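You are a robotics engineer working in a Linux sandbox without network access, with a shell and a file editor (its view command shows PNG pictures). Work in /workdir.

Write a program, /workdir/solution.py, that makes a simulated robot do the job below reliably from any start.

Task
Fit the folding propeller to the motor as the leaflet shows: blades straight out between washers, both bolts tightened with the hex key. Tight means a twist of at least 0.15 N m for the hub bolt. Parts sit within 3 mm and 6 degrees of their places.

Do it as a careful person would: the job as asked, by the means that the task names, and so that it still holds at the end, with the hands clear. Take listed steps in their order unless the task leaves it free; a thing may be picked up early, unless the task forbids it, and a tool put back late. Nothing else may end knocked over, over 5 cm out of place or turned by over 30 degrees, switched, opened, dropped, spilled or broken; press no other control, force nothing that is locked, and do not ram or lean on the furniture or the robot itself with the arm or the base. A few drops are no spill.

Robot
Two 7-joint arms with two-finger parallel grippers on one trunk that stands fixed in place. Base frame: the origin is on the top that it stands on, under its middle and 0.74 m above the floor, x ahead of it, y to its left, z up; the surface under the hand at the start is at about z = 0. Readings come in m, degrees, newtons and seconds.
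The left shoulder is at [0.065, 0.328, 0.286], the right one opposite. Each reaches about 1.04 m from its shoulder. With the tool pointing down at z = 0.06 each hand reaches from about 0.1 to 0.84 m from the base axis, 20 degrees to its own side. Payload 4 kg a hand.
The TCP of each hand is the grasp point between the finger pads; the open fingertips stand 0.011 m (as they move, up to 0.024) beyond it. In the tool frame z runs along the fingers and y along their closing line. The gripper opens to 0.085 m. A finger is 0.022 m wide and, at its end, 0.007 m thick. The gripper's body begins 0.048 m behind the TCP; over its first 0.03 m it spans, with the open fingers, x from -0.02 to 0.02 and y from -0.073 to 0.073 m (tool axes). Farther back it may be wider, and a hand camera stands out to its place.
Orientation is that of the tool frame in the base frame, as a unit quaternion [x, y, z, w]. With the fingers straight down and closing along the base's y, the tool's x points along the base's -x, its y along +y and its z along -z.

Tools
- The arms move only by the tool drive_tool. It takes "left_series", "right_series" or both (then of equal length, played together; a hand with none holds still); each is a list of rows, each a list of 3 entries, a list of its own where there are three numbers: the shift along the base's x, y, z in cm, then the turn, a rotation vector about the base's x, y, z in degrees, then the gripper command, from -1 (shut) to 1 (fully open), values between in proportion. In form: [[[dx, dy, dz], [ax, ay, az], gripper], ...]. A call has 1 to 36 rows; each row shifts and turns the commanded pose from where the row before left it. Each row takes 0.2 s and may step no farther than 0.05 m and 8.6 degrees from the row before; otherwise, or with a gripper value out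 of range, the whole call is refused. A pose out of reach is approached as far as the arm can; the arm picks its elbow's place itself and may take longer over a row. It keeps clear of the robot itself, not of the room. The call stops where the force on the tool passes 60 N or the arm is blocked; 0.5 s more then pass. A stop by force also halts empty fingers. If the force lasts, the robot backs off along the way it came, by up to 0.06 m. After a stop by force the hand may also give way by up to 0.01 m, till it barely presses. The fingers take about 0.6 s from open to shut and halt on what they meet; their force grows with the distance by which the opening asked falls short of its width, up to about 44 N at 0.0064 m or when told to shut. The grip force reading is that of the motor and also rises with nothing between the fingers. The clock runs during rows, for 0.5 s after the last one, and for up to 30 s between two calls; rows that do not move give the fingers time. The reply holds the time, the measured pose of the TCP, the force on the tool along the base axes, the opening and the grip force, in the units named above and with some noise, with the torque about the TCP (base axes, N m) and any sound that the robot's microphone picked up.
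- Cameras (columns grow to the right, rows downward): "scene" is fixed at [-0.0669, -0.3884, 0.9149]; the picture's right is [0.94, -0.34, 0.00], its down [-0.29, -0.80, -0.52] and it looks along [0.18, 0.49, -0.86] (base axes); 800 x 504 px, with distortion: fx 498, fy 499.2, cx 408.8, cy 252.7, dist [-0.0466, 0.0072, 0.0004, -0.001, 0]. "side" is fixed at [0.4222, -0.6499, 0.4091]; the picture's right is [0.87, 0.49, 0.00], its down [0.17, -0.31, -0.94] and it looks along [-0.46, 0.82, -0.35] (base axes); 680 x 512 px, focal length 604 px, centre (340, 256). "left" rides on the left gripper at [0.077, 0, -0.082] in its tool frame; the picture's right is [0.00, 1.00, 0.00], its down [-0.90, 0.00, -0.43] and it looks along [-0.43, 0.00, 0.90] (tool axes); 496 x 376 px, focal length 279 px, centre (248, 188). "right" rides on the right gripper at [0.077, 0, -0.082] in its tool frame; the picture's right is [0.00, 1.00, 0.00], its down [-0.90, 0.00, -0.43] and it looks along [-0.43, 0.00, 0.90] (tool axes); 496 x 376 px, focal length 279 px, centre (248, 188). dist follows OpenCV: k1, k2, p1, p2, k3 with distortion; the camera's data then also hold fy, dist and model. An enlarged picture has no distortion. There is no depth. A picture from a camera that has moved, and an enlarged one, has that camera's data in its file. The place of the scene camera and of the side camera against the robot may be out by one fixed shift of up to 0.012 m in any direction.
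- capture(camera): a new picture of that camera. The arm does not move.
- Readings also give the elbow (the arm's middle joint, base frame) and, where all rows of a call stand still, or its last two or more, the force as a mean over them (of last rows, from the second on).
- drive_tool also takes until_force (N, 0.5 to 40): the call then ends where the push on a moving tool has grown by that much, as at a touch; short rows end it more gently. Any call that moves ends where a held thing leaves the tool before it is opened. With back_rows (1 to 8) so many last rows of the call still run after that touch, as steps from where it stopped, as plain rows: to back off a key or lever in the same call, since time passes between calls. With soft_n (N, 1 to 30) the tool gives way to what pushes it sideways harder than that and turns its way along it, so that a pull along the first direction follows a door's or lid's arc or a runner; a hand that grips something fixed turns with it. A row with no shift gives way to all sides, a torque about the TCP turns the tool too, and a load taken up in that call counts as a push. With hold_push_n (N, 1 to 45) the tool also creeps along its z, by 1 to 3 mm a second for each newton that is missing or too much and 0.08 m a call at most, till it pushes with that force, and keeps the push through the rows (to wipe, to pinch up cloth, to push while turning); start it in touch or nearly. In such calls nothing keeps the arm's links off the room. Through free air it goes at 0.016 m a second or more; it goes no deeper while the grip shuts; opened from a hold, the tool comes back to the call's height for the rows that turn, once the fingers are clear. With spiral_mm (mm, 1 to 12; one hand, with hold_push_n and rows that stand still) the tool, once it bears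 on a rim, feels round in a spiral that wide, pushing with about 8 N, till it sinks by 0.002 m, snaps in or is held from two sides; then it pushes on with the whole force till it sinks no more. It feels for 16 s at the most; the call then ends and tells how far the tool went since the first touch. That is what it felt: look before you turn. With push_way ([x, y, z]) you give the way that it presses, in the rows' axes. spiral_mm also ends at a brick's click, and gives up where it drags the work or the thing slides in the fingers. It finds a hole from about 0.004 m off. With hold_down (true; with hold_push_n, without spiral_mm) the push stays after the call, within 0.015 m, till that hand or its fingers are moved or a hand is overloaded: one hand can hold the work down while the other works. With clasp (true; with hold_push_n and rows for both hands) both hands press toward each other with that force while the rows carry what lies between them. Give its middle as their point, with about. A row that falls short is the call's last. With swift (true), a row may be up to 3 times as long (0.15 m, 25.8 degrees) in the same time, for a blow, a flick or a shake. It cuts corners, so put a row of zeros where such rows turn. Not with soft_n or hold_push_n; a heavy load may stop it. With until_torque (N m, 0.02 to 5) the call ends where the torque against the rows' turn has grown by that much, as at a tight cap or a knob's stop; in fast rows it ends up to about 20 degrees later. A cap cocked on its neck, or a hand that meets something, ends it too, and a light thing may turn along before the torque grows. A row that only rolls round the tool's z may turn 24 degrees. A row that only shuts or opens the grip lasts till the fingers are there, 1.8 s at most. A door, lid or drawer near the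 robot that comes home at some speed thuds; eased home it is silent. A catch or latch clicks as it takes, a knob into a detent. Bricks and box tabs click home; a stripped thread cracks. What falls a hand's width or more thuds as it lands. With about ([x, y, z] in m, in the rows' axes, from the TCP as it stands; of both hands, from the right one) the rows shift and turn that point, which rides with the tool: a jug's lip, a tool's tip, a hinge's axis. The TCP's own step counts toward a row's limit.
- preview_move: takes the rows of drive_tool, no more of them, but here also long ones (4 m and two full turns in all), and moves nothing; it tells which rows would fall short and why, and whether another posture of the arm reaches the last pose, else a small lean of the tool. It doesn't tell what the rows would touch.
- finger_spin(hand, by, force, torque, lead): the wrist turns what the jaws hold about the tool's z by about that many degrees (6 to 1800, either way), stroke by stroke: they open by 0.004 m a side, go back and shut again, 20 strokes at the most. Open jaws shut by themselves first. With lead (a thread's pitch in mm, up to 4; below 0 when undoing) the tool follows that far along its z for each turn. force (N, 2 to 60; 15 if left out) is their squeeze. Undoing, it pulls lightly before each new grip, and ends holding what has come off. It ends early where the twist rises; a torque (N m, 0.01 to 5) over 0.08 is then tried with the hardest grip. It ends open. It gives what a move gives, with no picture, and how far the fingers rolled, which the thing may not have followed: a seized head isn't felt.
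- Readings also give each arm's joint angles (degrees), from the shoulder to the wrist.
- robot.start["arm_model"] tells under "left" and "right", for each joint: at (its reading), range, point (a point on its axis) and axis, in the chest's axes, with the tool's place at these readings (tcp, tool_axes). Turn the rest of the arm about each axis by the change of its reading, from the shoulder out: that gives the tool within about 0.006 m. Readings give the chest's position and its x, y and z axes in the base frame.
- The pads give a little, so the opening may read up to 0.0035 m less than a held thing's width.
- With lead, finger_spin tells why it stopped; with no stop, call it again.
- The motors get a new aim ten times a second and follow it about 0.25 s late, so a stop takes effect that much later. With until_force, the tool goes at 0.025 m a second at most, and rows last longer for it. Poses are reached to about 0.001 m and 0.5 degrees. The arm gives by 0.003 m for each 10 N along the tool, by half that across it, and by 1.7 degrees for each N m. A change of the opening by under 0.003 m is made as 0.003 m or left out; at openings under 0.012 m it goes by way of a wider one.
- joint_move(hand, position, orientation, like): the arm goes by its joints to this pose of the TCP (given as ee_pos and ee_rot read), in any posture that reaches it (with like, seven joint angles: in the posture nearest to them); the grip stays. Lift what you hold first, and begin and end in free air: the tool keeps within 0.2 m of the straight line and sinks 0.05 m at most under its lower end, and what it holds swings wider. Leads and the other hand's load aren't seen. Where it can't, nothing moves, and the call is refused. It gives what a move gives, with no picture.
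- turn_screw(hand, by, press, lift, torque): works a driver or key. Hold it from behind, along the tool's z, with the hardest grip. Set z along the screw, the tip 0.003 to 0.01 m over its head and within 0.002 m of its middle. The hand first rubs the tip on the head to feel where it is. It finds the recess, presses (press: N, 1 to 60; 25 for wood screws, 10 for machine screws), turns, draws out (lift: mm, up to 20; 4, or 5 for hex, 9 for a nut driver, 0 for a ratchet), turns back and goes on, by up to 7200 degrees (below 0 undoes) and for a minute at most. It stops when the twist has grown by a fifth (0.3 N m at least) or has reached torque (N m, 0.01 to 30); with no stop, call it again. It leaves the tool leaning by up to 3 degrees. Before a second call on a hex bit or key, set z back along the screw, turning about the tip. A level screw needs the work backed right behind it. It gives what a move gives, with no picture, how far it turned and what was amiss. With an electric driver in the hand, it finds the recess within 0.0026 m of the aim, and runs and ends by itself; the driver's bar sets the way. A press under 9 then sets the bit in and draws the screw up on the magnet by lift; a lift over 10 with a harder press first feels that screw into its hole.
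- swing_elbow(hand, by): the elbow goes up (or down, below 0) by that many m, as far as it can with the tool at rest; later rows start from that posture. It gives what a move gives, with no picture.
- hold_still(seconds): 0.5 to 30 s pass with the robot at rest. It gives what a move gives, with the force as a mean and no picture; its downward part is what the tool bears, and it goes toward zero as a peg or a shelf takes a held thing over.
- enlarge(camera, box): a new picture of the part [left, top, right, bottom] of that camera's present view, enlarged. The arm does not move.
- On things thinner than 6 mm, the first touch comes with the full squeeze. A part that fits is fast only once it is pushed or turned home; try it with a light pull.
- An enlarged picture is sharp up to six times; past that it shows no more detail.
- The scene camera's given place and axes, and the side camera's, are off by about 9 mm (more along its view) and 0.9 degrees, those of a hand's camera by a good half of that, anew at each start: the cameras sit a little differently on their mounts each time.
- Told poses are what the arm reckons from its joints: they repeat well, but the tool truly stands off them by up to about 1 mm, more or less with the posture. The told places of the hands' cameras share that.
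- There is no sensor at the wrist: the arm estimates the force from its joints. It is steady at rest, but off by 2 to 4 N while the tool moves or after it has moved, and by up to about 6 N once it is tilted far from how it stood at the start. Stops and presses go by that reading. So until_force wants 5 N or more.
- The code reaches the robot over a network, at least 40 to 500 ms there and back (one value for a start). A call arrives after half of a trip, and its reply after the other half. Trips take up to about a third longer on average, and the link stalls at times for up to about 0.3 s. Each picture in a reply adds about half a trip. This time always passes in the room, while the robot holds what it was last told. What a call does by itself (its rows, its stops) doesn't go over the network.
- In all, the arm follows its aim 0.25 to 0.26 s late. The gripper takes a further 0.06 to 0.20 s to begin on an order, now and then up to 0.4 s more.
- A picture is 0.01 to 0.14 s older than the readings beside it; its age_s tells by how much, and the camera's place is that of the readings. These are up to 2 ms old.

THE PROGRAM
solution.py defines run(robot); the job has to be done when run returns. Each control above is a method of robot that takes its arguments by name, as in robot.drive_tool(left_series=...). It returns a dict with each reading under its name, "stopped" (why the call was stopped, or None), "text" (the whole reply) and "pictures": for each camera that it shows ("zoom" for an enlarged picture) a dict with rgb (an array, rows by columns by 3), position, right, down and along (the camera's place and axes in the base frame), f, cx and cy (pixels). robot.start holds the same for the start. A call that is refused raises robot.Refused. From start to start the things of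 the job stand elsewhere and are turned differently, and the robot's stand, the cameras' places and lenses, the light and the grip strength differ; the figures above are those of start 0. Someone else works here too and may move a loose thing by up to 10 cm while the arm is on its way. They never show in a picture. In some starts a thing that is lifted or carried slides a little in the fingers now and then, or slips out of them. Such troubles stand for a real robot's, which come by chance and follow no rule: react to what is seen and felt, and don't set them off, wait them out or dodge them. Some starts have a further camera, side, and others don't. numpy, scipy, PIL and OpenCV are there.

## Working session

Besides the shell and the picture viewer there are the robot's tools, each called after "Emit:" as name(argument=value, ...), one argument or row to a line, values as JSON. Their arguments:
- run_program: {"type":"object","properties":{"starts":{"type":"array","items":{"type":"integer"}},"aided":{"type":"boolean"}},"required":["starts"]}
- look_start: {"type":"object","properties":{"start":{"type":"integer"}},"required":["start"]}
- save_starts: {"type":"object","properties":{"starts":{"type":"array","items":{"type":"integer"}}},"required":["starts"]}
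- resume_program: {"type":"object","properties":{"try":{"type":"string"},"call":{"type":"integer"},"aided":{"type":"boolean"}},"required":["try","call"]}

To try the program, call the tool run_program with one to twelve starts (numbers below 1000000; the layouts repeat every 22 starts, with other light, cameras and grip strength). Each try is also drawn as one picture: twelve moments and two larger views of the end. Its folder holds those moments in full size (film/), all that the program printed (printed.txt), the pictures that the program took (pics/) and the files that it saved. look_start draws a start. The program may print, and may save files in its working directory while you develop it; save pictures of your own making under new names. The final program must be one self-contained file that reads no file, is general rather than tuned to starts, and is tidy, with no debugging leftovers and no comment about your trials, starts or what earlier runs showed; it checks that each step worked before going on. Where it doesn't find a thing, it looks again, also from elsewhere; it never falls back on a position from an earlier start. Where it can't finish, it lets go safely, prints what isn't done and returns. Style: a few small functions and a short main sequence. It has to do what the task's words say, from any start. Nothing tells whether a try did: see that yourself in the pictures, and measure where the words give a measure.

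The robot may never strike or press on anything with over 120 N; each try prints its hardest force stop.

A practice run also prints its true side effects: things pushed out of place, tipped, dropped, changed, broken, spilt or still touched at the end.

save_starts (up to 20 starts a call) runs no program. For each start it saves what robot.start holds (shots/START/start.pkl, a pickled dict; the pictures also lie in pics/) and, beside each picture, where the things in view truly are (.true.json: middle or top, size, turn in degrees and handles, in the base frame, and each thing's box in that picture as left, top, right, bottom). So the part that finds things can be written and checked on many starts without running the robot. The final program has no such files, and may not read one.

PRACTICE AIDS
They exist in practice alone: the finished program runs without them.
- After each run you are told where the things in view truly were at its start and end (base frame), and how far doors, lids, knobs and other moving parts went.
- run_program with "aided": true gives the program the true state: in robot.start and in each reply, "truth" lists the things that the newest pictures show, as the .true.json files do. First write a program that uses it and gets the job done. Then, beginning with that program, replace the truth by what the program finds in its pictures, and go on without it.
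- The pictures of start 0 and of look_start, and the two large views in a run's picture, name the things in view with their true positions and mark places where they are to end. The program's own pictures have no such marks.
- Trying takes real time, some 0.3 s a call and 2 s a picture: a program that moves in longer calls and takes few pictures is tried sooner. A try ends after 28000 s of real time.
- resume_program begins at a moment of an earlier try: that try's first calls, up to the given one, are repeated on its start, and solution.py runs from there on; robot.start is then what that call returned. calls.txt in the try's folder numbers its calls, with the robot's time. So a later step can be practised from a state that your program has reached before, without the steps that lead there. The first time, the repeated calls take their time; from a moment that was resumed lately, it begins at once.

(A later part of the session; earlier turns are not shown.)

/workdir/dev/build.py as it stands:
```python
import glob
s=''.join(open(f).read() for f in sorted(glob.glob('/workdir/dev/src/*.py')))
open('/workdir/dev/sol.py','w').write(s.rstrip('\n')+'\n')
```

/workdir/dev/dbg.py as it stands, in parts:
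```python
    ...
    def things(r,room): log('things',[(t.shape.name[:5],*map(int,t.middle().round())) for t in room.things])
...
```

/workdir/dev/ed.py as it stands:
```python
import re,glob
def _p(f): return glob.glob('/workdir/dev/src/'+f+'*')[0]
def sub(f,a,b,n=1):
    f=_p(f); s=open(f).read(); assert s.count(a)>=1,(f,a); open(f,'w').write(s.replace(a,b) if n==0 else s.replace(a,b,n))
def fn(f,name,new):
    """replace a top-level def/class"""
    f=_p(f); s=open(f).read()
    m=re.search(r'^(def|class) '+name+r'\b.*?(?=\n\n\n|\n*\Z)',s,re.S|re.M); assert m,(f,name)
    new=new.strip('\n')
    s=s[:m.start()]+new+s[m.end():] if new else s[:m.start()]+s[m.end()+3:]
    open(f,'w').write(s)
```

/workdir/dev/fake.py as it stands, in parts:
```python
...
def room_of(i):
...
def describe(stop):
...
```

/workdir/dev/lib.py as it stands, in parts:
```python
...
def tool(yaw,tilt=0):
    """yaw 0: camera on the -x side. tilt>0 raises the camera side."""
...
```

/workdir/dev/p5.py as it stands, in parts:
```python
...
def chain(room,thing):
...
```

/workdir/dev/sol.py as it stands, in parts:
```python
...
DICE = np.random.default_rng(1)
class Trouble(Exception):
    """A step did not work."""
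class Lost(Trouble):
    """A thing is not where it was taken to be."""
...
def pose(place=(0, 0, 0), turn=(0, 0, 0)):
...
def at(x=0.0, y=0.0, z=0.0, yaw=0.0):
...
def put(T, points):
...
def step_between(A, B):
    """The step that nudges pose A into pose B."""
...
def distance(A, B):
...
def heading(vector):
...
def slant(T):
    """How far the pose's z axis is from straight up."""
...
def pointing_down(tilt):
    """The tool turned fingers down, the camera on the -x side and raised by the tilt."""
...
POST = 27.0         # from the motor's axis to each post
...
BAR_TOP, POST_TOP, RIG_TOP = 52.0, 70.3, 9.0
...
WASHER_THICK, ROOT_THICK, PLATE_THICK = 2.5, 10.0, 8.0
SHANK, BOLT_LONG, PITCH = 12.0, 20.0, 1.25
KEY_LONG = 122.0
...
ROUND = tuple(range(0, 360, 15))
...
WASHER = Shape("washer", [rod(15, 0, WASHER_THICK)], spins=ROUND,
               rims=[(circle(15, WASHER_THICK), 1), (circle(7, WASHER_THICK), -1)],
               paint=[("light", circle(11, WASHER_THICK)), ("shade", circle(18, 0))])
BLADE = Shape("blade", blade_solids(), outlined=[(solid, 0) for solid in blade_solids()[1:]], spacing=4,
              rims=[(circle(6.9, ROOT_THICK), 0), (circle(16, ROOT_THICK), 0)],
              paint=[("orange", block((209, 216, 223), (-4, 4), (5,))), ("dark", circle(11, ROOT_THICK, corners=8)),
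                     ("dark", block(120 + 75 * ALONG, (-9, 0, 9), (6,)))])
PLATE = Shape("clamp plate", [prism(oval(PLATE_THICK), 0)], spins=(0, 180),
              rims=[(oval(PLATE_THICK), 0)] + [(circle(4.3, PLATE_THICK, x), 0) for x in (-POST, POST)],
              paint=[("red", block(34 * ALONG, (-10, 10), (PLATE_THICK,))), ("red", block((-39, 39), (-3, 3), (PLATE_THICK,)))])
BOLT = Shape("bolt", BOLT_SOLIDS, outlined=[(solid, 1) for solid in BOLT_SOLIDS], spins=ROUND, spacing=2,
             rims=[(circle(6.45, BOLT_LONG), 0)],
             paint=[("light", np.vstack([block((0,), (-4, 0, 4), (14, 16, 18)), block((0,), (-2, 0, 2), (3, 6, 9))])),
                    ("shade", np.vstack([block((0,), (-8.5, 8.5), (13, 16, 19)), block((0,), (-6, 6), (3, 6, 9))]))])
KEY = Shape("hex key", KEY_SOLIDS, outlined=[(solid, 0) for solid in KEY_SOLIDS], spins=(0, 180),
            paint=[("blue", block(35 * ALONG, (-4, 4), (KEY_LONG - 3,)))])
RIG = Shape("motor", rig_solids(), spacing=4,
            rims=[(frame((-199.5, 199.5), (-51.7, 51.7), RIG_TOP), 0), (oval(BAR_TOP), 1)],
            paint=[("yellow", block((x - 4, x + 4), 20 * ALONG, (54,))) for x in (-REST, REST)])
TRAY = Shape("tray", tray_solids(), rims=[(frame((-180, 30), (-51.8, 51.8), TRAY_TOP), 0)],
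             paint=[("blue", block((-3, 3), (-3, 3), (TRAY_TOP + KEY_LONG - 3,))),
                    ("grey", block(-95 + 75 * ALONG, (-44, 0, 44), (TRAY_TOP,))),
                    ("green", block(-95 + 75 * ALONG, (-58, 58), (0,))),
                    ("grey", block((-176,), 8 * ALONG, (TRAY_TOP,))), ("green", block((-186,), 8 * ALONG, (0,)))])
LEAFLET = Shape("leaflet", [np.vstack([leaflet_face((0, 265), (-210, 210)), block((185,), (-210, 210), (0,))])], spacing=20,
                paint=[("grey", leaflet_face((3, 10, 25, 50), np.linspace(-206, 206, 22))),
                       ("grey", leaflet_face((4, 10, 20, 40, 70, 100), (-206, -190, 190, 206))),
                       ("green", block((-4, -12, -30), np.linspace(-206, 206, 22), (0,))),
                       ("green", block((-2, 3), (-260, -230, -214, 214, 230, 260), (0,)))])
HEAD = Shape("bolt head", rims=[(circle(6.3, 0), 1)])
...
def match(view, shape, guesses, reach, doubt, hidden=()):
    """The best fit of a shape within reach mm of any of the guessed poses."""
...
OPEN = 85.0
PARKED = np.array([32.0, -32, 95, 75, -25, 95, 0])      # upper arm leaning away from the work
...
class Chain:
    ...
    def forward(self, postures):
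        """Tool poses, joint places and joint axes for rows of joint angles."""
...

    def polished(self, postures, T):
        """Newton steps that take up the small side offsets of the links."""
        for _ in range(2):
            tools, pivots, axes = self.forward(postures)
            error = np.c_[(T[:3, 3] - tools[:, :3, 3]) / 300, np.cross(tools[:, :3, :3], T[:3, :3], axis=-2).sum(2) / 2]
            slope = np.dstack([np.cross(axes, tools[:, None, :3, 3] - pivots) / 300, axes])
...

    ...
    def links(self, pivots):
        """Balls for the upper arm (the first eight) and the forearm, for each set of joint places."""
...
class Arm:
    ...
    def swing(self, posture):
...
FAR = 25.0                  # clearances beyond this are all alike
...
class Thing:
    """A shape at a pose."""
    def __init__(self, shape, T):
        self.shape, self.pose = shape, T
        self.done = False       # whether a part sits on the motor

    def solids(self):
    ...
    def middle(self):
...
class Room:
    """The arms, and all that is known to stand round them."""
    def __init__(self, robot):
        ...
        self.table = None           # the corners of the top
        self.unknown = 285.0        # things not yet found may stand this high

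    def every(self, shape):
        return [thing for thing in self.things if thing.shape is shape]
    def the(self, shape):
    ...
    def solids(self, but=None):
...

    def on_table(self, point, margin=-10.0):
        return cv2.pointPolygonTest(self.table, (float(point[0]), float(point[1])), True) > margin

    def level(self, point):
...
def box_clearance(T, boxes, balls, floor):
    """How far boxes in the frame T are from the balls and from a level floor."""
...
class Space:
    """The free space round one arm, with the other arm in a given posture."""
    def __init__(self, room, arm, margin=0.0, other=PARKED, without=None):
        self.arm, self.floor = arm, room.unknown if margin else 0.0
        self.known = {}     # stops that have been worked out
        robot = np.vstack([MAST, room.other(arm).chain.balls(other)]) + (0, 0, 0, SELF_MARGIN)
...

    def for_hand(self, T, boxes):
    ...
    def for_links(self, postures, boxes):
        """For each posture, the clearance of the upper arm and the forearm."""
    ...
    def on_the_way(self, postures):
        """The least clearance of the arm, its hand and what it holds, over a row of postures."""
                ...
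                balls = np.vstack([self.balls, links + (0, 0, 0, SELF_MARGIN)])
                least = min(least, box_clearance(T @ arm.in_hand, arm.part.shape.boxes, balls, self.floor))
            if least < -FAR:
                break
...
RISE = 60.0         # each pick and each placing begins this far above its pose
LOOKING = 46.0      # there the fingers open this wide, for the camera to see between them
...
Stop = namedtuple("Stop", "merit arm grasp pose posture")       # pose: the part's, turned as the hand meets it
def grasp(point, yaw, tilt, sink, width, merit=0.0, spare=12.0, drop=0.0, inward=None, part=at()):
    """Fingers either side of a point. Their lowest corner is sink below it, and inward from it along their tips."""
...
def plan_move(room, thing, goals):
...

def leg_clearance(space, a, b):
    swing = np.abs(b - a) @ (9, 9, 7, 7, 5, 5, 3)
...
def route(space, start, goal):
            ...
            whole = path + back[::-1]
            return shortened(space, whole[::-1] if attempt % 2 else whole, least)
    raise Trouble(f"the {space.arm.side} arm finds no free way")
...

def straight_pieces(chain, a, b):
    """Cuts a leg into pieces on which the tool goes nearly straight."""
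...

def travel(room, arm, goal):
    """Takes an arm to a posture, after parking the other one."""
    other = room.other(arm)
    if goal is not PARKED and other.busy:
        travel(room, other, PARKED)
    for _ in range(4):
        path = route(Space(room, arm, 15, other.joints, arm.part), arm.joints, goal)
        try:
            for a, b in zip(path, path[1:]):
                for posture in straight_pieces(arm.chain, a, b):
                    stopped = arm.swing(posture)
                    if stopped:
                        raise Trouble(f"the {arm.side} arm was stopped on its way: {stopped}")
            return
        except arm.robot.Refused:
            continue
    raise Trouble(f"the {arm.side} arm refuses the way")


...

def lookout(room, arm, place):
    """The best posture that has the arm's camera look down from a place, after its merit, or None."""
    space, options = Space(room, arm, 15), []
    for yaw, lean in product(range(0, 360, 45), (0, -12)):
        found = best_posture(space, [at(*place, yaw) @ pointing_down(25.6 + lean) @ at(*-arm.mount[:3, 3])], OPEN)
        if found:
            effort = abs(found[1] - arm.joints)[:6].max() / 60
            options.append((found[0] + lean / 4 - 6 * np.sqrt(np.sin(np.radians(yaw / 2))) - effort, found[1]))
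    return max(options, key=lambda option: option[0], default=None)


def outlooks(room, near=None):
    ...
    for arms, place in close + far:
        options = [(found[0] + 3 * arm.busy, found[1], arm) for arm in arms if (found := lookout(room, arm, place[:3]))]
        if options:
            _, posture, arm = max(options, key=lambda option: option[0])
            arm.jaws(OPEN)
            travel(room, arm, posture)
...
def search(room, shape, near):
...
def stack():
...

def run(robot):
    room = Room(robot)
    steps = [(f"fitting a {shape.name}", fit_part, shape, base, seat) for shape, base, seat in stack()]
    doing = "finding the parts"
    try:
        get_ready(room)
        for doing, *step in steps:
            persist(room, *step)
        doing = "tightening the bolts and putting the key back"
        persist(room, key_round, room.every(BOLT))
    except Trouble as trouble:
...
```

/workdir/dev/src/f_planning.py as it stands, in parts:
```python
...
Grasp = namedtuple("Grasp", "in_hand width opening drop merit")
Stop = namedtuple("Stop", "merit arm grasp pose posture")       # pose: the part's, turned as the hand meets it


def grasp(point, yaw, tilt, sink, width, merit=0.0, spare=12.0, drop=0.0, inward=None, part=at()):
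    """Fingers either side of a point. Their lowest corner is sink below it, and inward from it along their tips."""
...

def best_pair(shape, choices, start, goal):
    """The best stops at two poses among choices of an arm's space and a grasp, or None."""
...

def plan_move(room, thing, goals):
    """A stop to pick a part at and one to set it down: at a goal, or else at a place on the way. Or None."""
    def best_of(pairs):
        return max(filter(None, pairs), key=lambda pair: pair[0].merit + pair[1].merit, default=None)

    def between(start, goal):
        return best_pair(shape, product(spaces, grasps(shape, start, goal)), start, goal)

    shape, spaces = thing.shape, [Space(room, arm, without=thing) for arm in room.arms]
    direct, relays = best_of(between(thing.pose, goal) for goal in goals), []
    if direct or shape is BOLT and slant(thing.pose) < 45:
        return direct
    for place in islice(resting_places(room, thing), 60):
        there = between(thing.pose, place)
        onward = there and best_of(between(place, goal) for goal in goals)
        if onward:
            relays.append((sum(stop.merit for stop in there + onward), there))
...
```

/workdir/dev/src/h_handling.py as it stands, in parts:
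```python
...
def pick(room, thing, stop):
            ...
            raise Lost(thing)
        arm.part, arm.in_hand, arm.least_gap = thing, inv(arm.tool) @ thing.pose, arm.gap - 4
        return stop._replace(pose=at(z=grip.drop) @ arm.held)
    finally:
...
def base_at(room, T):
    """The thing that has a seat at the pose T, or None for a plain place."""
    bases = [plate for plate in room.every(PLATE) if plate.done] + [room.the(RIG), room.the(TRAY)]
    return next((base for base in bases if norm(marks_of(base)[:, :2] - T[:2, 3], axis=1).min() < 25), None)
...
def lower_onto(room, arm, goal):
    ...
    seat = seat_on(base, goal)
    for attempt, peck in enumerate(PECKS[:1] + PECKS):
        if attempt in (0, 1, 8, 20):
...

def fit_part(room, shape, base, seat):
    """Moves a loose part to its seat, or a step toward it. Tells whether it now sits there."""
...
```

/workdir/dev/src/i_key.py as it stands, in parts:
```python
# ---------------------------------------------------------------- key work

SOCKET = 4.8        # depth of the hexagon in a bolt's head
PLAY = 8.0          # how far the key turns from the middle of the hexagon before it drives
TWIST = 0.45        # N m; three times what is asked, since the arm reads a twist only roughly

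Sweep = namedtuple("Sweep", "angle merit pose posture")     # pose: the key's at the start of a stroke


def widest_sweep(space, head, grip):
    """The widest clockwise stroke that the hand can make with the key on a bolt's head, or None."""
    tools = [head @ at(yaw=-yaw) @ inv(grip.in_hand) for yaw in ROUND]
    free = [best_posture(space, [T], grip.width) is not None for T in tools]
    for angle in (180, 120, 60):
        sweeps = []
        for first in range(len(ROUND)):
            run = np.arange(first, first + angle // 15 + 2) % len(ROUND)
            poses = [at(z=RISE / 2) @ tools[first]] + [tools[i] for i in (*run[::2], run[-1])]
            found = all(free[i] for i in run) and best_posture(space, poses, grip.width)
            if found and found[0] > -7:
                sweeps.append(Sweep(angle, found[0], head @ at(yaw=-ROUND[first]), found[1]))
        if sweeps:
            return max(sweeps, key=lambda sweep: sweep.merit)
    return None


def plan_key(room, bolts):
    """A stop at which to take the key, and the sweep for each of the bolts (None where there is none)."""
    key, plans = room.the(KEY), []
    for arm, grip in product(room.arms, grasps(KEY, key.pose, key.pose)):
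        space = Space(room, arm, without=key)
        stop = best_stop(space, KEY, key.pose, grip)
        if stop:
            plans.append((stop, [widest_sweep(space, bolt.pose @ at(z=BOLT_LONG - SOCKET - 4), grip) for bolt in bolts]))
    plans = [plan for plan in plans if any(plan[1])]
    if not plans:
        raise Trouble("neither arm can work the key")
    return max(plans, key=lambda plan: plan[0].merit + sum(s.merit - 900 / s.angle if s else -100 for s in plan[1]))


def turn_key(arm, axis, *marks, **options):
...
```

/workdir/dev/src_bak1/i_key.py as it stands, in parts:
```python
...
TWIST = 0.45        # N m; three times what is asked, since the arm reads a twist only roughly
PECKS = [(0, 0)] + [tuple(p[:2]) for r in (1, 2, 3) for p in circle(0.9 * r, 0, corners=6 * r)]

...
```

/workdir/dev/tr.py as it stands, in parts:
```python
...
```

```bash
cd /workdir/dev; python3 - <<'EOF'
from ed import *
sub('d_arms','''            error = np.c_[(T[:3, 3] - tools[:, :3, 3]) / 300, np.cross(tools[:, :3, :3], T[:3, :3], axis=-2).sum(2) / 2]''',
'''            turn = np.cross(tools[:, :3, :3], T[..., :3, :3], axis=-2).sum(2) / 2
            error = np.c_[(T[..., :3, 3] - tools[:, :3, 3]) / 300, turn]''')
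sub('d_arms','''"""Newton steps that take up the small side offsets of the links."""
        for _ in range(2):''','''"""Newton steps from postures that nearly reach the pose T, or each its own."""
        for _ in range(steps):''')
sub('d_arms','def polished(self, postures, T):','def polished(self, postures, T, steps=2):')
sub('e_room','''        self.arm, self.floor = arm, room.unknown if margin else 0.0
''','''        self.room, self.arm, self.floor = room, arm, room.unknown if margin else 0.0
''')
sub('e_room','''    def on_table(self, point, margin=-10.0):
        return cv2.pointPolygonTest(self.table, (float(point[0]), float(point[1])), True) > margin
''','''    def from_edge(self, point):
        """How far a point is inside the edge of the table."""
        return cv2.pointPolygonTest(self.table, (float(point[0]), float(point[1])), True)

    def on_table(self, point, margin=-10.0):
        return self.from_edge(point) > margin
''')
sub('e_room','''                least = min(least, box_clearance(T @ arm.in_hand, arm.part.shape.boxes, balls, self.floor))
''','''                least = min(least, box_clearance(T @ arm.in_hand, arm.part.shape.boxes, balls, self.floor),
                            (self.room.from_edge(T[:, 3]) - 90) / 3)
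''')
fn('f_plan','leg_clearance','''
def steadied(arm, postures, rows):
    """Postures near the given ones in which the held part's pose has these third rows: its slant and its height."""
    held = arm.chain.forward(postures)[0] @ arm.in_hand
    up = (held[:, :3, :3] @ rows[:, :3, None])[..., 0]
    axes = np.cross(up, (0, 0, 1)) + 1e-9
    lean = np.arctan2(norm(axes, axis=1), up[:, 2]) / norm(axes, axis=1)
    held[:, :3, :3], held[:, 2, 3] = Rotation.from_rotvec(axes * lean[:, None]).as_matrix() @ held[:, :3, :3], rows[:, 3]
    return arm.chain.polished(postures, held @ inv(arm.in_hand), 4)


def leg(arm, a, b, steady):
    """Postures from a to b, straight in the joints or, if steady, evenly in the held part's slant and height."""
    postures = np.linspace(a, b, int(np.abs(b - a) @ (9, 9, 7, 7, 5, 5, 3) / 15) + 2)
    if not steady:
        return postures
    first, last = arm.chain.forward(np.array([a, b]))[0] @ arm.in_hand
    return steadied(arm, postures, np.linspace(first[2], last[2], len(postures)))
''')
fn('f_plan','route','''
def route(space, start, goal, steady):
    """Legs that lead from one posture to another through free space, or None."""
    def free(a, b):
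        postures = leg(arm, a, b, steady)
        return np.abs(np.diff(postures, axis=0)).max() < 12 and space.on_the_way(postures) >= least

    def shortened(path):
        reach = next((i for i in range(len(path) - 1, 1, -1) if free(path[0], path[i])), 1)
        return [leg(arm, path[0], path[reach], steady)] + (shortened(path[reach:]) if reach + 1 < len(path) else [])

    arm, trees = space.arm, [[[start]], [[goal]]]       # each tree a list of paths from its root
    least = min(0.0, *(space.on_the_way(posture[None]) for posture in (start, goal))) - 0.5
    for attempt in range(300 if steady else 600):
        grown, other = trees[attempt % 2], trees[1 - attempt % 2]
        path = grown[0]
        if attempt:
            aim = start + DICE.random() * (goal - start) + DICE.normal(0, 15 + attempt / 12, 7)
            path = min(grown, key=lambda p: norm(p[-1] - aim))
            aim = path[-1] + (aim - path[-1]) * min(1, DICE.uniform(15, 60) / norm(aim - path[-1]))
            if steady:
                row = (arm.chain.forward(grown[0][0][None])[0] @ arm.in_hand)[:, 2]
                aim = steadied(arm, aim[None], row + (0, 0, 0, DICE.uniform(0, 30 + attempt)))[0]
            if not free(path[-1], aim):
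                continue
            path = path + [aim]
            grown.append(path)
        back = min(other, key=lambda p: norm(p[-1] - path[-1]))
        if free(path[-1], back[-1]):
            whole = path + back[::-1]
            return shortened(whole[::-1] if attempt % 2 else whole)
    return None
''')
fn('f_plan','shortened','')
fn('f_plan','straight_pieces','''
def waypoints(chain, postures):
    """Those postures of a leg between which the joints can go straight, and the tool does nearly so."""
    tools, direct = (chain.forward(p)[0] for p in (postures, np.linspace(postures[0], postures[-1], len(postures))))
    half = len(postures) // 2
    stray = (norm(direct - tools, axis=1) @ (50, 50, 50, 1)).max()
    bulge = norm(direct[half, :3, 3] - direct[[0, -1], :3, 3].mean(0))
    if half < 2 or stray < 18 and bulge < 35 and np.abs(postures[-1] - postures[0]).max() < 130:
        return [postures[-1]]
    return waypoints(chain, postures[:half + 1]) + waypoints(chain, postures[half:])
''')
fn('f_plan','travel','''
def travel(room, arm, goal):
    """Takes an arm to a posture, after parking the other one. What it holds is carried level where that can be."""
    other = room.other(arm)
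    if goal is not PARKED and other.busy:
        travel(room, other, PARKED)
    for _ in range(4):
        space = Space(room, arm, 15, other.joints, arm.part)
        legs = arm.part and route(space, arm.joints, goal, True) or route(space, arm.joints, goal, False)
        if not legs:
            break
        with suppress(arm.robot.Refused):
            for posture in [posture for postures in legs for posture in waypoints(arm.chain, postures)]:
                if stopped := arm.swing(posture):
                    raise Trouble(f"the {arm.side} arm was stopped on its way: {stopped}")
            return
    raise Trouble(f"the {arm.side} arm finds no free way")
''')
EOF
python3 build.py; cat > l1.py <<'EOF'
from fake import *
import sol,sys,time
def carry_stats(room,thing,a,b):
    arm=a.arm; arm.joints=a.posture; arm.part=thing; arm.in_hand=a.grasp.in_hand; arm.gap=a.grasp.width
    sp=Space(room,arm,15,PARKED,thing); t=time.process_time()
    legs=route(sp,a.posture,b.posture,True); mode='L'
    if not legs: legs=route(sp,a.posture,b.posture,False); mode='FREE'
    arm.part=None
    if not legs: return 'NONE'
    w=[a.posture]+[p for l in legs for p in waypoints(arm.chain,l)]
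    H=arm.chain.forward(np.vstack([np.linspace(p,q,12) for p,q in zip(w,w[1:])]))[0]@arm.in_hand
    arm.joints=PARKED
    return f"{thing.shape.name[:2]}{arm.side[0]}:{mode}{len(w)-1} s{max(slant(T) for T in H):.0f} z{H[:,2,3].max():.0f} j{np.abs(np.diff(w,axis=0)).max(1).sum():.0f}"+(f" t{time.process_time()-t:.0f}" if time.process_time()-t>3 else '')
for i in map(int,sys.argv[1:]):
    room=room_of(i); out=[]
    for shape,base,seat in stack():
        for k in range(4):
            goal=room.the(base).pose@seat
            loose=sorted([t for t in room.every(shape) if not t.done],key=lambda t:distance(t.pose,goal)+30*slant(t.pose))
            if not loose: break
            thing=loose[0]; st=plan_move(room,thing,free_sleeves(room) if shape is BOLT and slant(thing.pose)>45 else [goal])
            if not st: out.append('noplan'); thing.pose=goal; thing.done=True; break
            out.append(carry_stats(room,thing,*st)); thing.pose=at(z=-st[1].grasp.drop)@st[1].pose
            if distance(thing.pose,goal)<3: thing.done=True; break
    stop,sw=plan_key(room,room.every(BOLT)); ps=[stop]+[stop._replace(posture=s.posture) for s in sw if s]+[stop]
    out+=[carry_stats(room,room.the(KEY),a,b) for a,b in zip(ps,ps[1:])]
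    print(i,' | '.join(out),flush=True)
EOF
(OMP_NUM_THREADS=1 timeout 550 python3 l1.py 0 1 8 19 > /tmp/l1a.txt 2>&1 &); OMP_NUM_THREADS=1 timeout 550 python3 l1.py 3 7 9 > /tmp/l1b.txt 2>&1; sleep 20; cat /tmp/l1a.txt /tmp/l1b.txt
```

```text
0 wal:L2 s2 z132 j94 | wal:L2 s1 z123 j65 | bll:L5 s4 z203 j293 t7 | bll:L3 s1 z164 j135 | war:L4 s2 z128 j135 | war:L5 s3 z153 j199 | clr:L3 s3 z146 j108 | bor:L4 s2 z128 j136 | bol:L4 s90 z106 j137 t3 | bol:L6 s90 z182 j187 t12 | bor:L4 s2 z128 j161 | her:L2 s1 z109 j101 | her:L1 s2 z109 j99 | her:L2 s1 z109 j67
1 war:L2 s3 z146 j110 | wal:L8 s3 z255 j342 t6 | blr:L3 s3 z134 j89 | bll:L3 s1 z152 j74 | wal:L13 s3 z343 j423 t8 | wal:L4 s1 z127 j101 | clr:L2 s2 z127 j114 | bol:L4 s91 z91 j137 | bol:L7 s91 z88 j216 | bol:L9 s3 z137 j354 t5 | bol:L9 s91 z71 j362 t4 | bol:L9 s90 z94 j311 | bol:FREE4 s86 z128 j305 t11 | hel:L3 s1 z138 j114 | hel:L1 s1 z109 j42 | hel:L3 s2 z109 j120
8 wal:L4 s2 z115 j136 | wal:L4 s2 z115 j155 | blr:L6 s1 z114 j128 | blr:L14 s2 z178 j436 t6 | wal:L5 s2 z127 j148 | wal:L4 s2 z127 j150 | clr:L2 s2 z127 j53 | bol:L4 s3 z128 j153 | bor:L7 s93 z72 j284 | bor:L7 s90 z68 j241 | bol:L4 s3 z128 j141 | hel:L2 s3 z109 j153 | hel:L1 s0 z110 j13 | hel:L2 s3 z109 j149
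3 war:L11 s2 z151 j396 t3 | war:L3 s0 z115 j123 | bll:L3 s2 z115 j111 | bll:L3 s4 z144 j156 | war:L8 s4 z192 j421 t4 | war:L4 s2 z127 j180 | cll:L3 s2 z127 j126 | bor:L5 s1 z134 j148 t3 | NONE | bor:L3 s1 z166 j87 | her:L4 s3 z132 j127 | her:L1 s0 z111 j46 | her:L3 s3 z109 j112
7 wal:L5 s3 z115 j174 | wal:L7 s3 z115 j284 | blr:FREE5 s58 z120 j313 t22 | blr:L3 s2 z146 j126 | wal:L3 s3 z127 j130 | wal:L8 s2 z127 j300 | noplan | bol:L4 s3 z128 j139 | bor:L6 s94 z73 j272 | bor:L6 s90 z67 j185 | bol:L8 s2 z150 j309 | hel:L4 s3 z109 j156 | hel:FREE5 s67 z526 j154 t6 | hel:FREE8 s52 z263 j167 t9
9 wal:L6 s2 z115 j222 | wal:L4 s2 z115 j148 | blr:L9 s3 z101 j303 | bll:L1 s1 z115 j47 | blr:L3 s1 z114 j93 | wal:L6 s2 z128 j214 | wal:L5 s2 z127 j148 | cll:L3 s2 z127 j115 | bol:L3 s1 z128 j87 | bol:L5 s2 z128 j148 | hel:L3 s3 z117 j163 | hel:L1 s1 z109 j27 | hel:L3 s5 z109 j154
```

```bash
cd /workdir/dev; cat > l2.py <<'EOF'
from fake import *
import sol,sys,time
room=room_of(3); print([(t.shape.name[:4],t.pose[:3,3].round(),round(slant(t.pose))) for t in room.things])
room.things=[t for t in room.things if t.shape not in (WASHER,BLADE,PLATE)]
bs=room.every(BOLT); bs[0 if slant(bs[0].pose)<45 else 1].pose=at(155,-223,68)
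thing=[b for b in bs if slant(b.pose)>45][0]
for k in range(3):
    a,b=plan_move(room,thing,free_sleeves(room)); print(describe(a),describe(b),a.posture.round(),b.posture.round())
    arm=a.arm; arm.joints=a.posture; arm.part=thing; arm.in_hand=a.grasp.in_hand; arm.gap=a.grasp.width
    sp=Space(room,arm,15,PARKED,thing); print([sp.on_the_way(p[None]) for p in (a.posture,b.posture)],room.from_edge(a.pose[:,3]),room.from_edge(b.pose[:,3]))
    for st in (True,False):
        t=time.time(); r=route(sp,a.posture,b.posture,st); print(st,r and len(r),time.time()-t)
    arm.part=None
room=room_of(7); print([(t.shape.name[:4],t.pose[:3,3].round(),round(heading(t.pose[:,0]))) for t in room.things])
EOF
OMP_NUM_THREADS=1 timeout 550 python3 l2.py
```

```text
[('leaf', array([ 337., -390.,    0.]), 0), ('hex ', array([ 205., -600.,    5.]), 0), ('tray', array([ 205., -600.,    0.]), 0), ('bolt', array([ 174., -628.,   11.]), 90), ('bolt', array([ 145., -575.,    5.]), 0), ('clam', array([  56., -119.,    0.]), 0), ('wash', array([ 102., -625.,   15.]), 0), ('wash', array([  55., -625.,   15.]), 0), ('blad', array([170., 138.,   0.]), 0), ('wash', array([ 102., -575.,   15.]), 0), ('wash', array([  55., -575.,   15.]), 0), ('blad', array([155.,  55.,   0.]), 0), ('moto', array([ 155., -250.,    0.]), 0)]
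r m-14.5 t-40 yaw-15 r m-6.0 t50 yaw-150 [  97.  -41. -131.  140.  -73.   71.   -1.] [-122.   49.  -20.  106.  -21.   65.  149.]
[np.float64(4.885845259244434), np.float64(21.499977926747547)] 253.6592559814453 225.0
True None 8.655108213424683
False None 14.465049028396606
r m-14.5 t-40 yaw-15 r m-6.0 t50 yaw-150 [  97.  -41. -131.  140.  -73.   71.   -1.] [-122.   49.  -20.  106.  -21.   65.  149.]
[np.float64(4.885845259244434), np.float64(21.499977926747547)] 253.6592559814453 225.0
True None 9.284785032272339
False None 14.727864265441895
r m-14.5 t-40 yaw-15 r m-6.0 t50 yaw-150 [  97.  -41. -131.  140.  -73.   71.   -1.] [-122.   49.  -20.  106.  -21.   65.  149.]
[np.float64(4.885845259244434), np.float64(21.499977926747547)] 253.6592559814453 225.0
True None 5.332179307937622
False None 13.07632040977478
[('hex ', array([ 95., 100.,   5.]), 90), ('tray', array([ 95., 100.,   0.]), 180), ('bolt', array([147., 132.,  11.]), -143), ('bolt', array([155.,  75.,   5.]), 0), ('clam', array([  63., -210.,    0.]), -107), ('wash', array([198., 125.,  15.]), 0), ('wash', array([245., 125.,  15.]), 0), ('blad', array([ 206., -681.,    0.]), -177), ('wash', array([198.,  75.,  15.]), 0), ('wash', array([245.,  75.,  15.]), 0), ('blad', array([ 269., -446.,    0.]), -148), ('moto', array([ 145., -250.,    0.]), 90)]
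```

```bash
cd /workdir/dev; python3 - <<'EOF'
from ed import *
fn('f_plan','best_posture','''
def effort(a, b):
    """What it takes from a merit to go from one posture to another."""
    return np.abs(a - b) @ (1, 1, 1, 1, 1, 1, 0.3) / 60


def postures_for(space, poses, gap):
    """The postures at poses[0] from which the hand can pass through all the poses, each after its merit.

    A merit is 0 at best. After setbacks, chance has a say in it, so that the next plan is another one.
    """
    chain, boxes = space.arm.chain, hand_boxes(gap)
    clearance = 9.0
    for T in poses[::-1]:
        clearance = min(clearance, space.for_hand(T, boxes) if T[2, 2] < 0 else 0)
        if clearance < 0.5:
            return []
    sequence = [chain.postures(T) for T in poses]
    if any(postures is None for postures in sequence):
        return []
    slack = np.min([chain.slack(postures) for postures in sequence], 0)
    jump = np.abs(np.diff(sequence, axis=0)).max((0, 2), initial=0)
    rows = np.flatnonzero((slack > 4) & (jump < 45))
    if len(rows) == 0:
        return []
    links = np.min([space.for_links(postures[rows], boxes) for postures in (sequence[0], sequence[-1])], 0)
    elbow = chain.forward(sequence[0])[1][:, 3, 2]
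    merits = np.minimum(slack[rows] - 20, 0) / 4 + np.minimum(links - FAR, 0) / 5 + (elbow[rows] - elbow.max()) / 40
    merits += np.sqrt(clearance) - 3 - 3 * (sequence[0][rows, 5] < 0) - 3 * (sequence[0][rows, 1] < 0)
    return list(zip(merits[links >= 2] - space.room.setbacks * DICE.random(), sequence[0][rows[links >= 2]]))
''')
fn('f_plan','best_stop','''
def stops_at(space, shape, T, grip):
    """Ways for a hand to meet a part at the pose T with this grasp."""
    def strain(turned):
        wrist = put(turned @ inv(grip.in_hand), (0, 0, -space.arm.chain.lengths[2]))
        return abs(norm(wrist - space.arm.chain.shoulder) - 420) + DICE.normal(0, 20 * space.room.setbacks)

    def by_turn():
        turns = [T @ at(yaw=spin) for spin in shape.spins]
        for turned in sorted((S for S in turns if abs(S[2, :3] @ grip.in_hand[1, :3]) < 0.13), key=strain):
            tools = [at(z=z) @ turned @ inv(grip.in_hand) for z in (RISE, RISE / 2, 0)]
            found = postures_for(space, tools, grip.opening)
            if found and space.for_hand(tools[0], hand_boxes(LOOKING)) > 0:
                yield [Stop(merit + grip.merit, space.arm, grip, turned, posture) for merit, posture in found]
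                if max(merit for merit, _ in found) > -1.5:
                    return

    case = (T.tobytes(), grip.in_hand.tobytes(), grip.opening)
    if case not in space.known:
        space.known[case] = sum(islice(by_turn(), 6), [])
    return space.known[case]
''')
fn('f_plan','best_pair','''
def best_move(spaces, shape, start, goal):
    """The best move of a part from one pose to another, by either arm, or None."""
    best, choices = None, product(spaces, grasps(shape, start, goal))
    for space, grip in sorted(choices, key=lambda choice: (-choice[1].merit, -choice[0].arm.busy)):
        if best and 2 * grip.merit < best.merit + 6:
            break
        firsts = stops_at(space, shape, start, grip)
        for second in firsts and stops_at(space, shape, at(z=grip.drop) @ goal, grip):
            merits = [first.merit for first in firsts] - effort(np.array([first.posture for first in firsts]), second.posture)
            best = finest([best, Move(merits.max() + second.merit, firsts[merits.argmax()], second)])
    return best
''')
sub('f_plan','''def grasp(point, yaw''','''def finest(options):
    """The option of the highest merit, or None."""
    return max(filter(None, options), key=lambda option: option[0], default=None)


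def grasp(point, yaw''')
sub('f_plan','''turned as the hand meets it
''','''turned as the hand meets it
Move = namedtuple("Move", "merit first second")                 # the stops at which a part is picked and set down
''')
fn('f_plan','plan_move','''
def plan_move(room, thing, goals):
    """A move that takes a part to a goal, or else to a place on the way. Or None."""
    shape, spaces = thing.shape, [Space(room, arm, without=thing) for arm in room.arms]
    direct, relays = finest(best_move(spaces, shape, thing.pose, goal) for goal in goals), []
    if direct or shape is BOLT and slant(thing.pose) < 45:
        return direct
    for place in islice(resting_places(room, thing), 60):
        there = best_move(spaces, shape, thing.pose, place)
        onward = there and finest(best_move(spaces, shape, place, goal) for goal in goals)
        if onward:
            relays.append(there._replace(merit=there.merit + onward.merit))
        if len(relays) == 4:
            break
    return finest(relays)
''')
fn('g_find','lookout','''
def lookout(room, arm, place):
    """The best posture that has the arm's camera look down from a place, between its merit and the arm. Or None."""
    space, options = Space(room, arm, 15), []
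    for yaw, lean in product(range(0, 360, 45), (0, -12)):
        bonus = 3 * arm.busy + lean / 4 - 6 * np.sqrt(np.sin(np.radians(yaw / 2)))
        found = postures_for(space, [at(*place, yaw) @ pointing_down(25.6 + lean) @ at(*-arm.mount[:3, 3])], OPEN)
        options += [(merit + bonus - effort(posture, arm.joints) / 2, posture, arm) for merit, posture in found]
    return finest(options)
''')
sub('g_find','''        options = [(found[0] + 3 * arm.busy, found[1], arm) for arm in arms if (found := lookout(room, arm, place[:3]))]
        if options:
            _, posture, arm = max(options, key=lambda option: option[0])
''','''        if found := finest(lookout(room, arm, place[:3]) for arm in arms):
            _, posture, arm = found
''')
sub('e_room','''        self.unknown = 285.0        # things not yet found may stand this high
''','''        self.unknown = 285.0        # things not yet found may stand this high
        self.setbacks = 0           # failures since the last step that worked
''')
sub('e_room','''        self.done = False       # whether a part sits on the motor
''','''        self.step = None        # the step that has brought it to its seat
        self.tight = False
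''')
sub('h_hand','if plate.done]','if plate.step]')
fn('h_hand','carry','''
def carry(room, thing, move):
    """Takes a part from one stop to another. If it can't be set down there, it goes back."""
    back = pick(room, thing, move.first)
    try:
        set_down(room, move.second)
    except Trouble:
        if back.arm.part:
            set_down(room, back)
        raise
''')
fn('h_hand','fit_part','''
def fit_part(room, step):
    """Moves a loose part to its seat, or a step toward it."""
    shape, goal = step.shape, room.the(step.base).pose @ step.seat
    loose = [thing for thing in room.every(shape) if not thing.step]
    for thing in sorted(loose, key=lambda thing: distance(thing.pose, goal) + 30 * slant(thing.pose)):
        if move := plan_move(room, thing, free_sleeves(room) if shape is BOLT and slant(thing.pose) > 45 else [goal]):
            carry(room, thing, move)
            goal = room.the(step.base).pose @ step.seat
            turn = min(norm(step_between(goal, thing.pose @ at(yaw=spin))[3:]) for spin in shape.spins)
            if distance(goal, thing.pose) < 2.5 and turn < {BLADE: 1.5, PLATE: 3}.get(shape, 10):
                thing.step = step.number
            return
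    raise Trouble(f"neither arm can bring a {shape.name} to its place")
''')
fn('h_hand','persist','')
sub('h_hand','''        arm.part, arm.in_hand, arm.least_gap = thing, inv(arm.tool) @ thing.pose, arm.gap - 4
''','''        arm.part, arm.in_hand, arm.least_gap, thing.step = thing, inv(arm.tool) @ thing.pose, arm.gap - 4, None
''')
open('src/i_key.py','w').write('''# ---------------------------------------------------------------- key work

SOCKET = 4.8        # depth of the hexagon in a bolt's head
PLAY = 8.0          # how far the key turns from the middle of the hexagon before it drives
TWIST = 0.45        # N m; three times what is asked, since the arm reads a twist only roughly

Sweep = namedtuple("Sweep", "merit angle pose posture")     # pose: the key's at the start of a stroke


def widest_sweep(space, bolt, stop):
    """The widest clockwise stroke that the hand can make with the key on a bolt's head, or None."""
    keys = [at(*bolt.pose[:3, 3]) @ at(z=BOLT_LONG - SOCKET - 4, yaw=-yaw) for yaw in ROUND]
    tools = [T @ inv(stop.grasp.in_hand) for T in keys]
    free = [bool(postures_for(space, [T], stop.grasp.width)) for T in tools]
    for angle in (180, 120, 60):
        sweeps = []
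        for first in range(len(ROUND)):
            run = np.arange(first, first + angle // 15 + 2) % len(ROUND)
            poses = [at(z=RISE / 2) @ tools[first]] + [tools[i] for i in (*run[::2], run[-1])]
            for merit, posture in postures_for(space, poses, stop.grasp.width) if all(free[i] for i in run) else ():
                if merit > -7 - space.room.setbacks:
                    sweeps.append(Sweep(merit - effort(posture, stop.posture) - 900 / angle, angle, keys[first], posture))
        if sweeps:
            return finest(sweeps)
    return None


def plan_key(room, bolts):
    """A stop at which to take the key, and the sweep for each of the bolts (None where there is none)."""
    key, plans = room.the(KEY), []
    for arm, grip in product(room.arms, grasps(KEY, key.pose, key.pose)):
        space = Space(room, arm, without=key)
        if stop := finest(stops_at(space, KEY, key.pose, grip)):
            sweeps = [widest_sweep(space, bolt, stop) for bolt in bolts]
            if any(sweeps):
                plans.append((stop.merit + sum(sweep.merit if sweep else -100 for sweep in sweeps), stop, sweeps))
    if not plans:
        raise Trouble("neither arm can work the key")
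    return finest(plans)[1:]


def turn_key(arm, axis, *marks, **options):
    """Takes the key through marks of yaw and height about an upright axis. Tells whether it was stopped."""
    now = inv(axis) @ arm.aim @ arm.in_hand
    z, yaw, tools = now[2, 3], marks[0][0] + (heading(now[:, 0]) - marks[0][0] + 160) % 360 - 160, [arm.aim]
    for next_yaw, next_z in marks:
        count = int(max(abs(next_yaw - yaw) / 8, abs(next_z - z) / 4)) + 1
        tools += [axis @ at(0, 0, *mark) @ inv(arm.in_hand) for mark in np.linspace((z, yaw), (next_z, next_yaw), count + 1)[1:]]
        yaw, z = next_yaw, next_z
    return bool(arm.drive([step_between(a, b) for a, b in zip(tools, tools[1:])], **options))


def touch(arm, place, start, depth):
    """Lowers the key's tip at a place, from the height start, till it touches. Gives the height that it comes to."""
    arm.bring(place @ at(z=start))
    feel_down(arm, depth)
    return arm.held[2, 3]


def bears_twist(arm, axis, idle):
    """Turns on by small steps, and tells whether the bolt comes to hold against the whole twist."""
    yaw, z = heading((inv(axis) @ arm.held)[:, 0]), arm.held[2, 3]
    for turned in range(3, 25, 3):
        turn_key(arm, axis, (yaw - turned, z))
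        twist = abs(arm.moment[2] - idle)
        if twist > TWIST:
            break
    turn_key(arm, axis, (yaw + PLAY / 2, z))
    return twist > TWIST


def find_head(room, arm, bolt, sweep):
    """Finds a bolt by eye and by touch. Gives its axis, and the heights of the plate and of its head."""
    plate = room.the(PLATE)
    seat, floor = seat_on(plate, sweep.pose), plate.pose[2, 3] + PLATE_THICK
    travel(room, arm, sweep.posture)
    line_up(room, arm, plate, at(z=14) @ seat)
    axis, above = plate.pose @ seat, floor + 20
    inward, axis[2, 3] = (plate.pose - axis)[:2, 3] / POST, 0
    short = floor - touch(arm, at(*15 * inward) @ axis, above, 28)
    sight = (arm.held - arm.tool @ arm.mount)[:3, 3]        # the tip was seen along this line, and is now felt on it
    arm.in_hand = inv(arm.tool) @ at(*sight * short / sight[2]) @ arm.held
    arm.rise_to(arm.tool[2, 3] + 20)
    top = touch(arm, at(*4.5 * inward) @ axis, above, 15)
    arm.rise_to(arm.tool[2, 3] + above - top)
    arm.bring(axis @ at(7, 0, above))
    view = arm.zoom(put(axis, (0, 0, top)), 18)
    head = match(view, HEAD, [axis @ at(z=top)], 7, (2, 2, 0.05, 0.01, 0.01, 0.01), arm.part.solids())
    if head.quality < 0.6:
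        raise Lost(bolt)
    return at(*(head.pose - axis)[:2, 3]) @ axis, floor, top


def tighten(arm, angle, axis, floor, top):
    """Drives one bolt home stroke by stroke. Tells whether it is down on the plate and tight."""
    lowest, misses = floor + BOLT_LONG - SHANK - SOCKET, 0
    for _ in range(60 if top > floor + 6 else 0):
        aim = axis @ at(*PECKS[misses])
        z, idle = touch(arm, aim, top + 2, SOCKET + 5), arm.moment[2]
        if z < max(lowest, top - SOCKET) - 2 or misses == 20:
            break
        if top - z > 0.6:
            inside, off_aim = top - z > 3, (inv(aim) @ arm.held)[:2, 3]
            if turn_key(arm, aim, (-angle - PLAY, z + 0.3 if inside else z - 2.2), until_torque=TWIST):
                return bears_twist(arm, aim, idle) and arm.held[2, 3] < lowest + 1.5
            if not inside:
                feel_down(arm, 4)
                z = arm.held[2, 3]
            if top - z > 3:
                top, axis, misses = z + SOCKET - angle / 360 * PITCH, aim @ at(*off_aim / 2), -1
            turn_key(arm, axis, (-angle, z + 0.3), (-angle, top + 3), (0, top + 3))
        else:
            arm.bring(aim @ at(z=top + 3))
        misses += 1
    return False


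def key_round(room, step):
    """Takes the key, tightens those of the loose bolts that it can, and puts it back."""
    key, loose = room.the(KEY), [bolt for bolt in room.every(BOLT) if not bolt.tight]
    stop, sweeps = plan_key(room, loose)
    arm, home = stop.arm, pick(room, key, stop)
    try:
        for bolt, sweep in zip(loose, sweeps):
            for _ in range(4 if sweep else 0):
                try:
                    bolt.tight = tighten(arm, sweep.angle, *find_head(room, arm, bolt, sweep))
                finally:
                    arm.rise_to((at(z=RISE / 2) @ sweep.pose @ inv(stop.grasp.in_hand))[2, 3])
                if bolt.tight:
                    break
    finally:
        if arm.part:
            set_down(room, home)
''')
sub('h_hand','PECKS = [(0, 0)] + [','PECKS = [(0, 0)] * 2 + [')
sub('h_hand','enumerate(PECKS[:1] + PECKS)','enumerate(PECKS)')
fn('j_main','stack','''
Step = namedtuple("Step", "words work number shape base seat", defaults=[None] * 4)


def stack():
    """The leaflet's parts in their order: each with the thing that it goes on, and its seat there."""
    z = BAR_TOP
    for shape, thick in ((WASHER, WASHER_THICK), (BLADE, ROOT_THICK), (WASHER, WASHER_THICK)):
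        yield from ((shape, RIG, at(yaw=yaw) @ at(POST, 0, z)) for yaw in (0, 180))
        z += thick
    yield PLATE, RIG, at(z=z)
    yield from ((BOLT, PLATE, at(x, 0, 1)) for x in (POST, -POST))


def open_steps(room):
    """What is still to do, in its order."""
    steps = [Step(f"fit a {part[0].name}", fit_part, number, *part) for number, part in enumerate(stack(), 1)
             if all(thing.step != number for thing in room.things)]
    return steps + [Step("tighten a bolt", key_round)] * (2 - sum(bolt.tight for bolt in room.every(BOLT)))


def work(room):
    """Takes step after step, tries again what fails, and searches for what gets lost on the way."""
    while steps := open_steps(room):
        try:
            steps[0].work(room, steps[0])
            trouble = Trouble("it does not come right")
        except Lost as lost:
            room.things.remove(lost.thing)
            search(room, lost.thing.shape, lost.thing.middle())
            trouble = lost
        except Trouble as other:
            trouble = other
        room.setbacks = room.setbacks + 1 if len(open_steps(room)) >= len(steps) else 0
        if room.setbacks > 12 or any(arm.part for arm in room.arms):
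            raise trouble
''')
fn('j_main','run','''
def run(robot):
    room = Room(robot)
    try:
        get_ready(room)
        work(room)
    except Trouble as trouble:
        print(f"Stopped: {trouble}. Not done: {', '.join(step.words for step in open_steps(room))}.")
    clear_away(room)
''')
EOF
python3 build.py
python3 - <<'EOF'
s=open('/workdir/dev/l1.py').read()
s=s.replace('not t.done','not t.step').replace('thing.done=True','thing.step=1').replace('carry_stats(room,thing,*st)','carry_stats(room,thing,*st[1:])').replace('st[1].grasp.drop)@st[1].pose','st[2].grasp.drop)@st[2].pose').replace("    print(i,","    print(i,'cpu %.0f'%time.process_time(),[s and s.angle for s in sw],")
open('/workdir/dev/l1.py','w').write(s)
EOF
(OMP_NUM_THREADS=1 timeout 550 python3 l1.py 0 1 8 19 > /tmp/l1a.txt 2>&1 &); OMP_NUM_THREADS=1 timeout 550 python3 l1.py 3 7 9 12 > /tmp/l1b.txt 2>&1; sleep 20; cat /tmp/l1a.txt /tmp/l1b.txt
```

```text
0 cpu 47 [60, 180] wal:L2 s1 z115 j76 | wal:L2 s1 z138 j73 | bll:FREE11 s92 z464 j261 t15 | bll:L3 s0 z114 j135 | war:L4 s2 z127 j162 | war:L5 s3 z127 j183 | clr:L8 s2 z127 j227 t3 | bor:L4 s2 z143 j168 | bol:L4 s90 z96 j183 | bol:L7 s90 z111 j156 t8 | bor:L4 s3 z146 j183 | her:L2 s1 z109 j101 | her:L1 s2 z109 j99 | her:L2 s1 z109 j67
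3 cpu 19 [120, 180] war:L3 s2 z130 j142 | war:L4 s0 z134 j114 | bll:L4 s2 z114 j149 | bll:L3 s5 z151 j167 | war:L3 s2 z127 j144 | war:L3 s2 z131 j131 | cll:L3 s2 z127 j126 | bor:L3 s1 z128 j148 | bor:L7 s90 z98 j213 | bor:L3 s1 z178 j86 | her:L4 s3 z134 j119 | her:L1 s0 z111 j46 | her:L3 s3 z109 j112
7 cpu 36 [60, 120] wal:L5 s3 z115 j174 | wal:L7 s3 z115 j292 | blr:L5 s2 z123 j178 | blr:L3 s0 z114 j126 | wal:L4 s3 z127 j166 | wal:L2 s1 z127 j72 | noplan | bol:L6 s2 z128 j179 | bor:L8 s91 z72 j306 | bol:L6 s90 z67 j169 | bol:L1 s2 z128 j75 | hel:L4 s2 z128 j145 | hel:L1 s1 z109 j33 | hel:L4 s3 z109 j147
9 cpu 47 [180, 180] wal:L6 s3 z123 j240 | wal:L4 s2 z115 j148 | blr:L2 s0 z60 j58 | bll:L4 s2 z151 j191 | blr:L3 s0 z114 j106 | wal:L6 s2 z127 j231 | wal:L4 s3 z127 j181 | cll:L3 s3 z127 j151 | bol:L3 s2 z128 j109 | bol:L4 s3 z128 j174 | hel:L4 s3 z117 j177 | hel:L1 s0 z109 j23 | hel:L3 s5 z109 j154
12 cpu 56 [60, 120] wal:L5 s3 z115 j174 | wal:L7 s3 z115 j292 | blr:L4 s1 z114 j149 | blr:L3 s0 z114 j128 | wal:L4 s3 z127 j166 | wal:L2 s1 z127 j72 | cll:L1 s1 z127 j28 | bol:L4 s3 z141 j172 | bol:L2 s91 z71 j23 | bol:L5 s90 z67 j172 | bol:L1 s2 z128 j75 | hel:L5 s2 z109 j152 | hel:L1 s1 z109 j33 | hel:L4 s3 z109 j148
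```

```bash
cd /workdir/dev; cat /tmp/l1a.txt | tail -n +2; cat > k6.py <<'EOF'
from fake import *
import sol,sys,time
G={(t,x):grasp((x,0,KEY_LONG),0,t,20,18) for t,x in ((-15,0),(-15,-10),(-8,-8),(-25,0),(-20,0),(-35,0),(25,0),(15,0))}
for i in map(int,sys.argv[1:]):
    room=room_of(i); rig=room.the(RIG); key=room.the(KEY)
    room.things=[t for t in room.things if t.shape in (RIG,TRAY,KEY,LEAFLET)]
    room.things+=[Thing(BLADE,rig.pose@at(yaw=y)@at(POST,0,54.5)) for y in (0,180)]+[Thing(PLATE,rig.pose@at(z=67))]
    bolts=[Thing(BOLT,rig.pose@at(x,0,68)) for x in (-POST,POST)]; room.things+=bolts
    print('layout',i)
    for k,grip in G.items():
        s=''
        for arm in room.arms:
            space=Space(room,arm,without=key); stop=finest(stops_at(space,KEY,key.pose,grip))
            if stop:
                sw=[widest_sweep(space,b,stop) for b in bolts]
                s+=f"  {arm.side[0]} pick {stop.merit-grip.merit:.1f} "+' '.join('%d/%.1f'%(w.angle,w.merit+900/w.angle) if w else '-' for w in sw)
        print('  ',k,s)
EOF
OMP_NUM_THREADS=1 python3 k6.py 0 7
```

```text
layout 0
   (-15, 0)   l pick -0.0 180/-9.8 60/-10.7  r pick -0.0 180/-12.7 60/-3.2
   (-15, -10)   l pick -0.0 180/-9.7 120/-13.5  r pick -0.0 180/-8.8 120/-10.7
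   (-8, -8)   l pick -0.2 180/-10.6 60/-12.8  r pick -0.0 180/-6.9 60/-3.3
   (-25, 0)   l pick -0.0 180/-11.3 120/-13.7  r pick -0.0 120/-6.6 60/-3.0
   (-20, 0)   l pick -0.0 180/-10.8 60/-9.2  r pick -0.0 180/-13.7 60/-3.1
   (-35, 0)   l pick -2.2 180/-11.6 120/-8.1  r pick -0.0 60/-2.1 60/-2.5
   (25, 0)   l pick -0.0 120/-11.5 -  r pick -0.2 180/-13.7 60/-4.4
   (15, 0)   l pick -0.0 120/-12.9 -  r pick -0.2 180/-4.2 -
layout 7
   (-15, 0)   l pick -0.3 60/-2.5 180/-12.4  r pick -0.2 60/-14.9 180/-14.2
   (-15, -10)   l pick -0.0 60/-2.2 180/-12.6  r pick -0.2 60/-12.5 180/-13.9
   (-8, -8)   l pick -1.4 60/-4.9 180/-11.5  r pick -0.3 60/-15.6 180/-13.5
   (-25, 0)   l pick -0.0 60/-2.3 120/-6.5  r pick -1.3 60/-7.8 180/-10.1
   (-20, 0)   l pick -0.0 60/-2.3 180/-14.1  r pick -0.4 60/-13.3 180/-14.4
   (-35, 0)   l pick -0.0 60/-2.5 60/-2.5  r pick -3.8 60/-5.8 180/-9.0
   (25, 0)   l pick -0.8 60/-5.6 120/-5.5  r pick -1.3 - 120/-11.8
   (15, 0)   l pick -0.9 - 180/-3.8  r pick -0.0 - 60/-12.7
```

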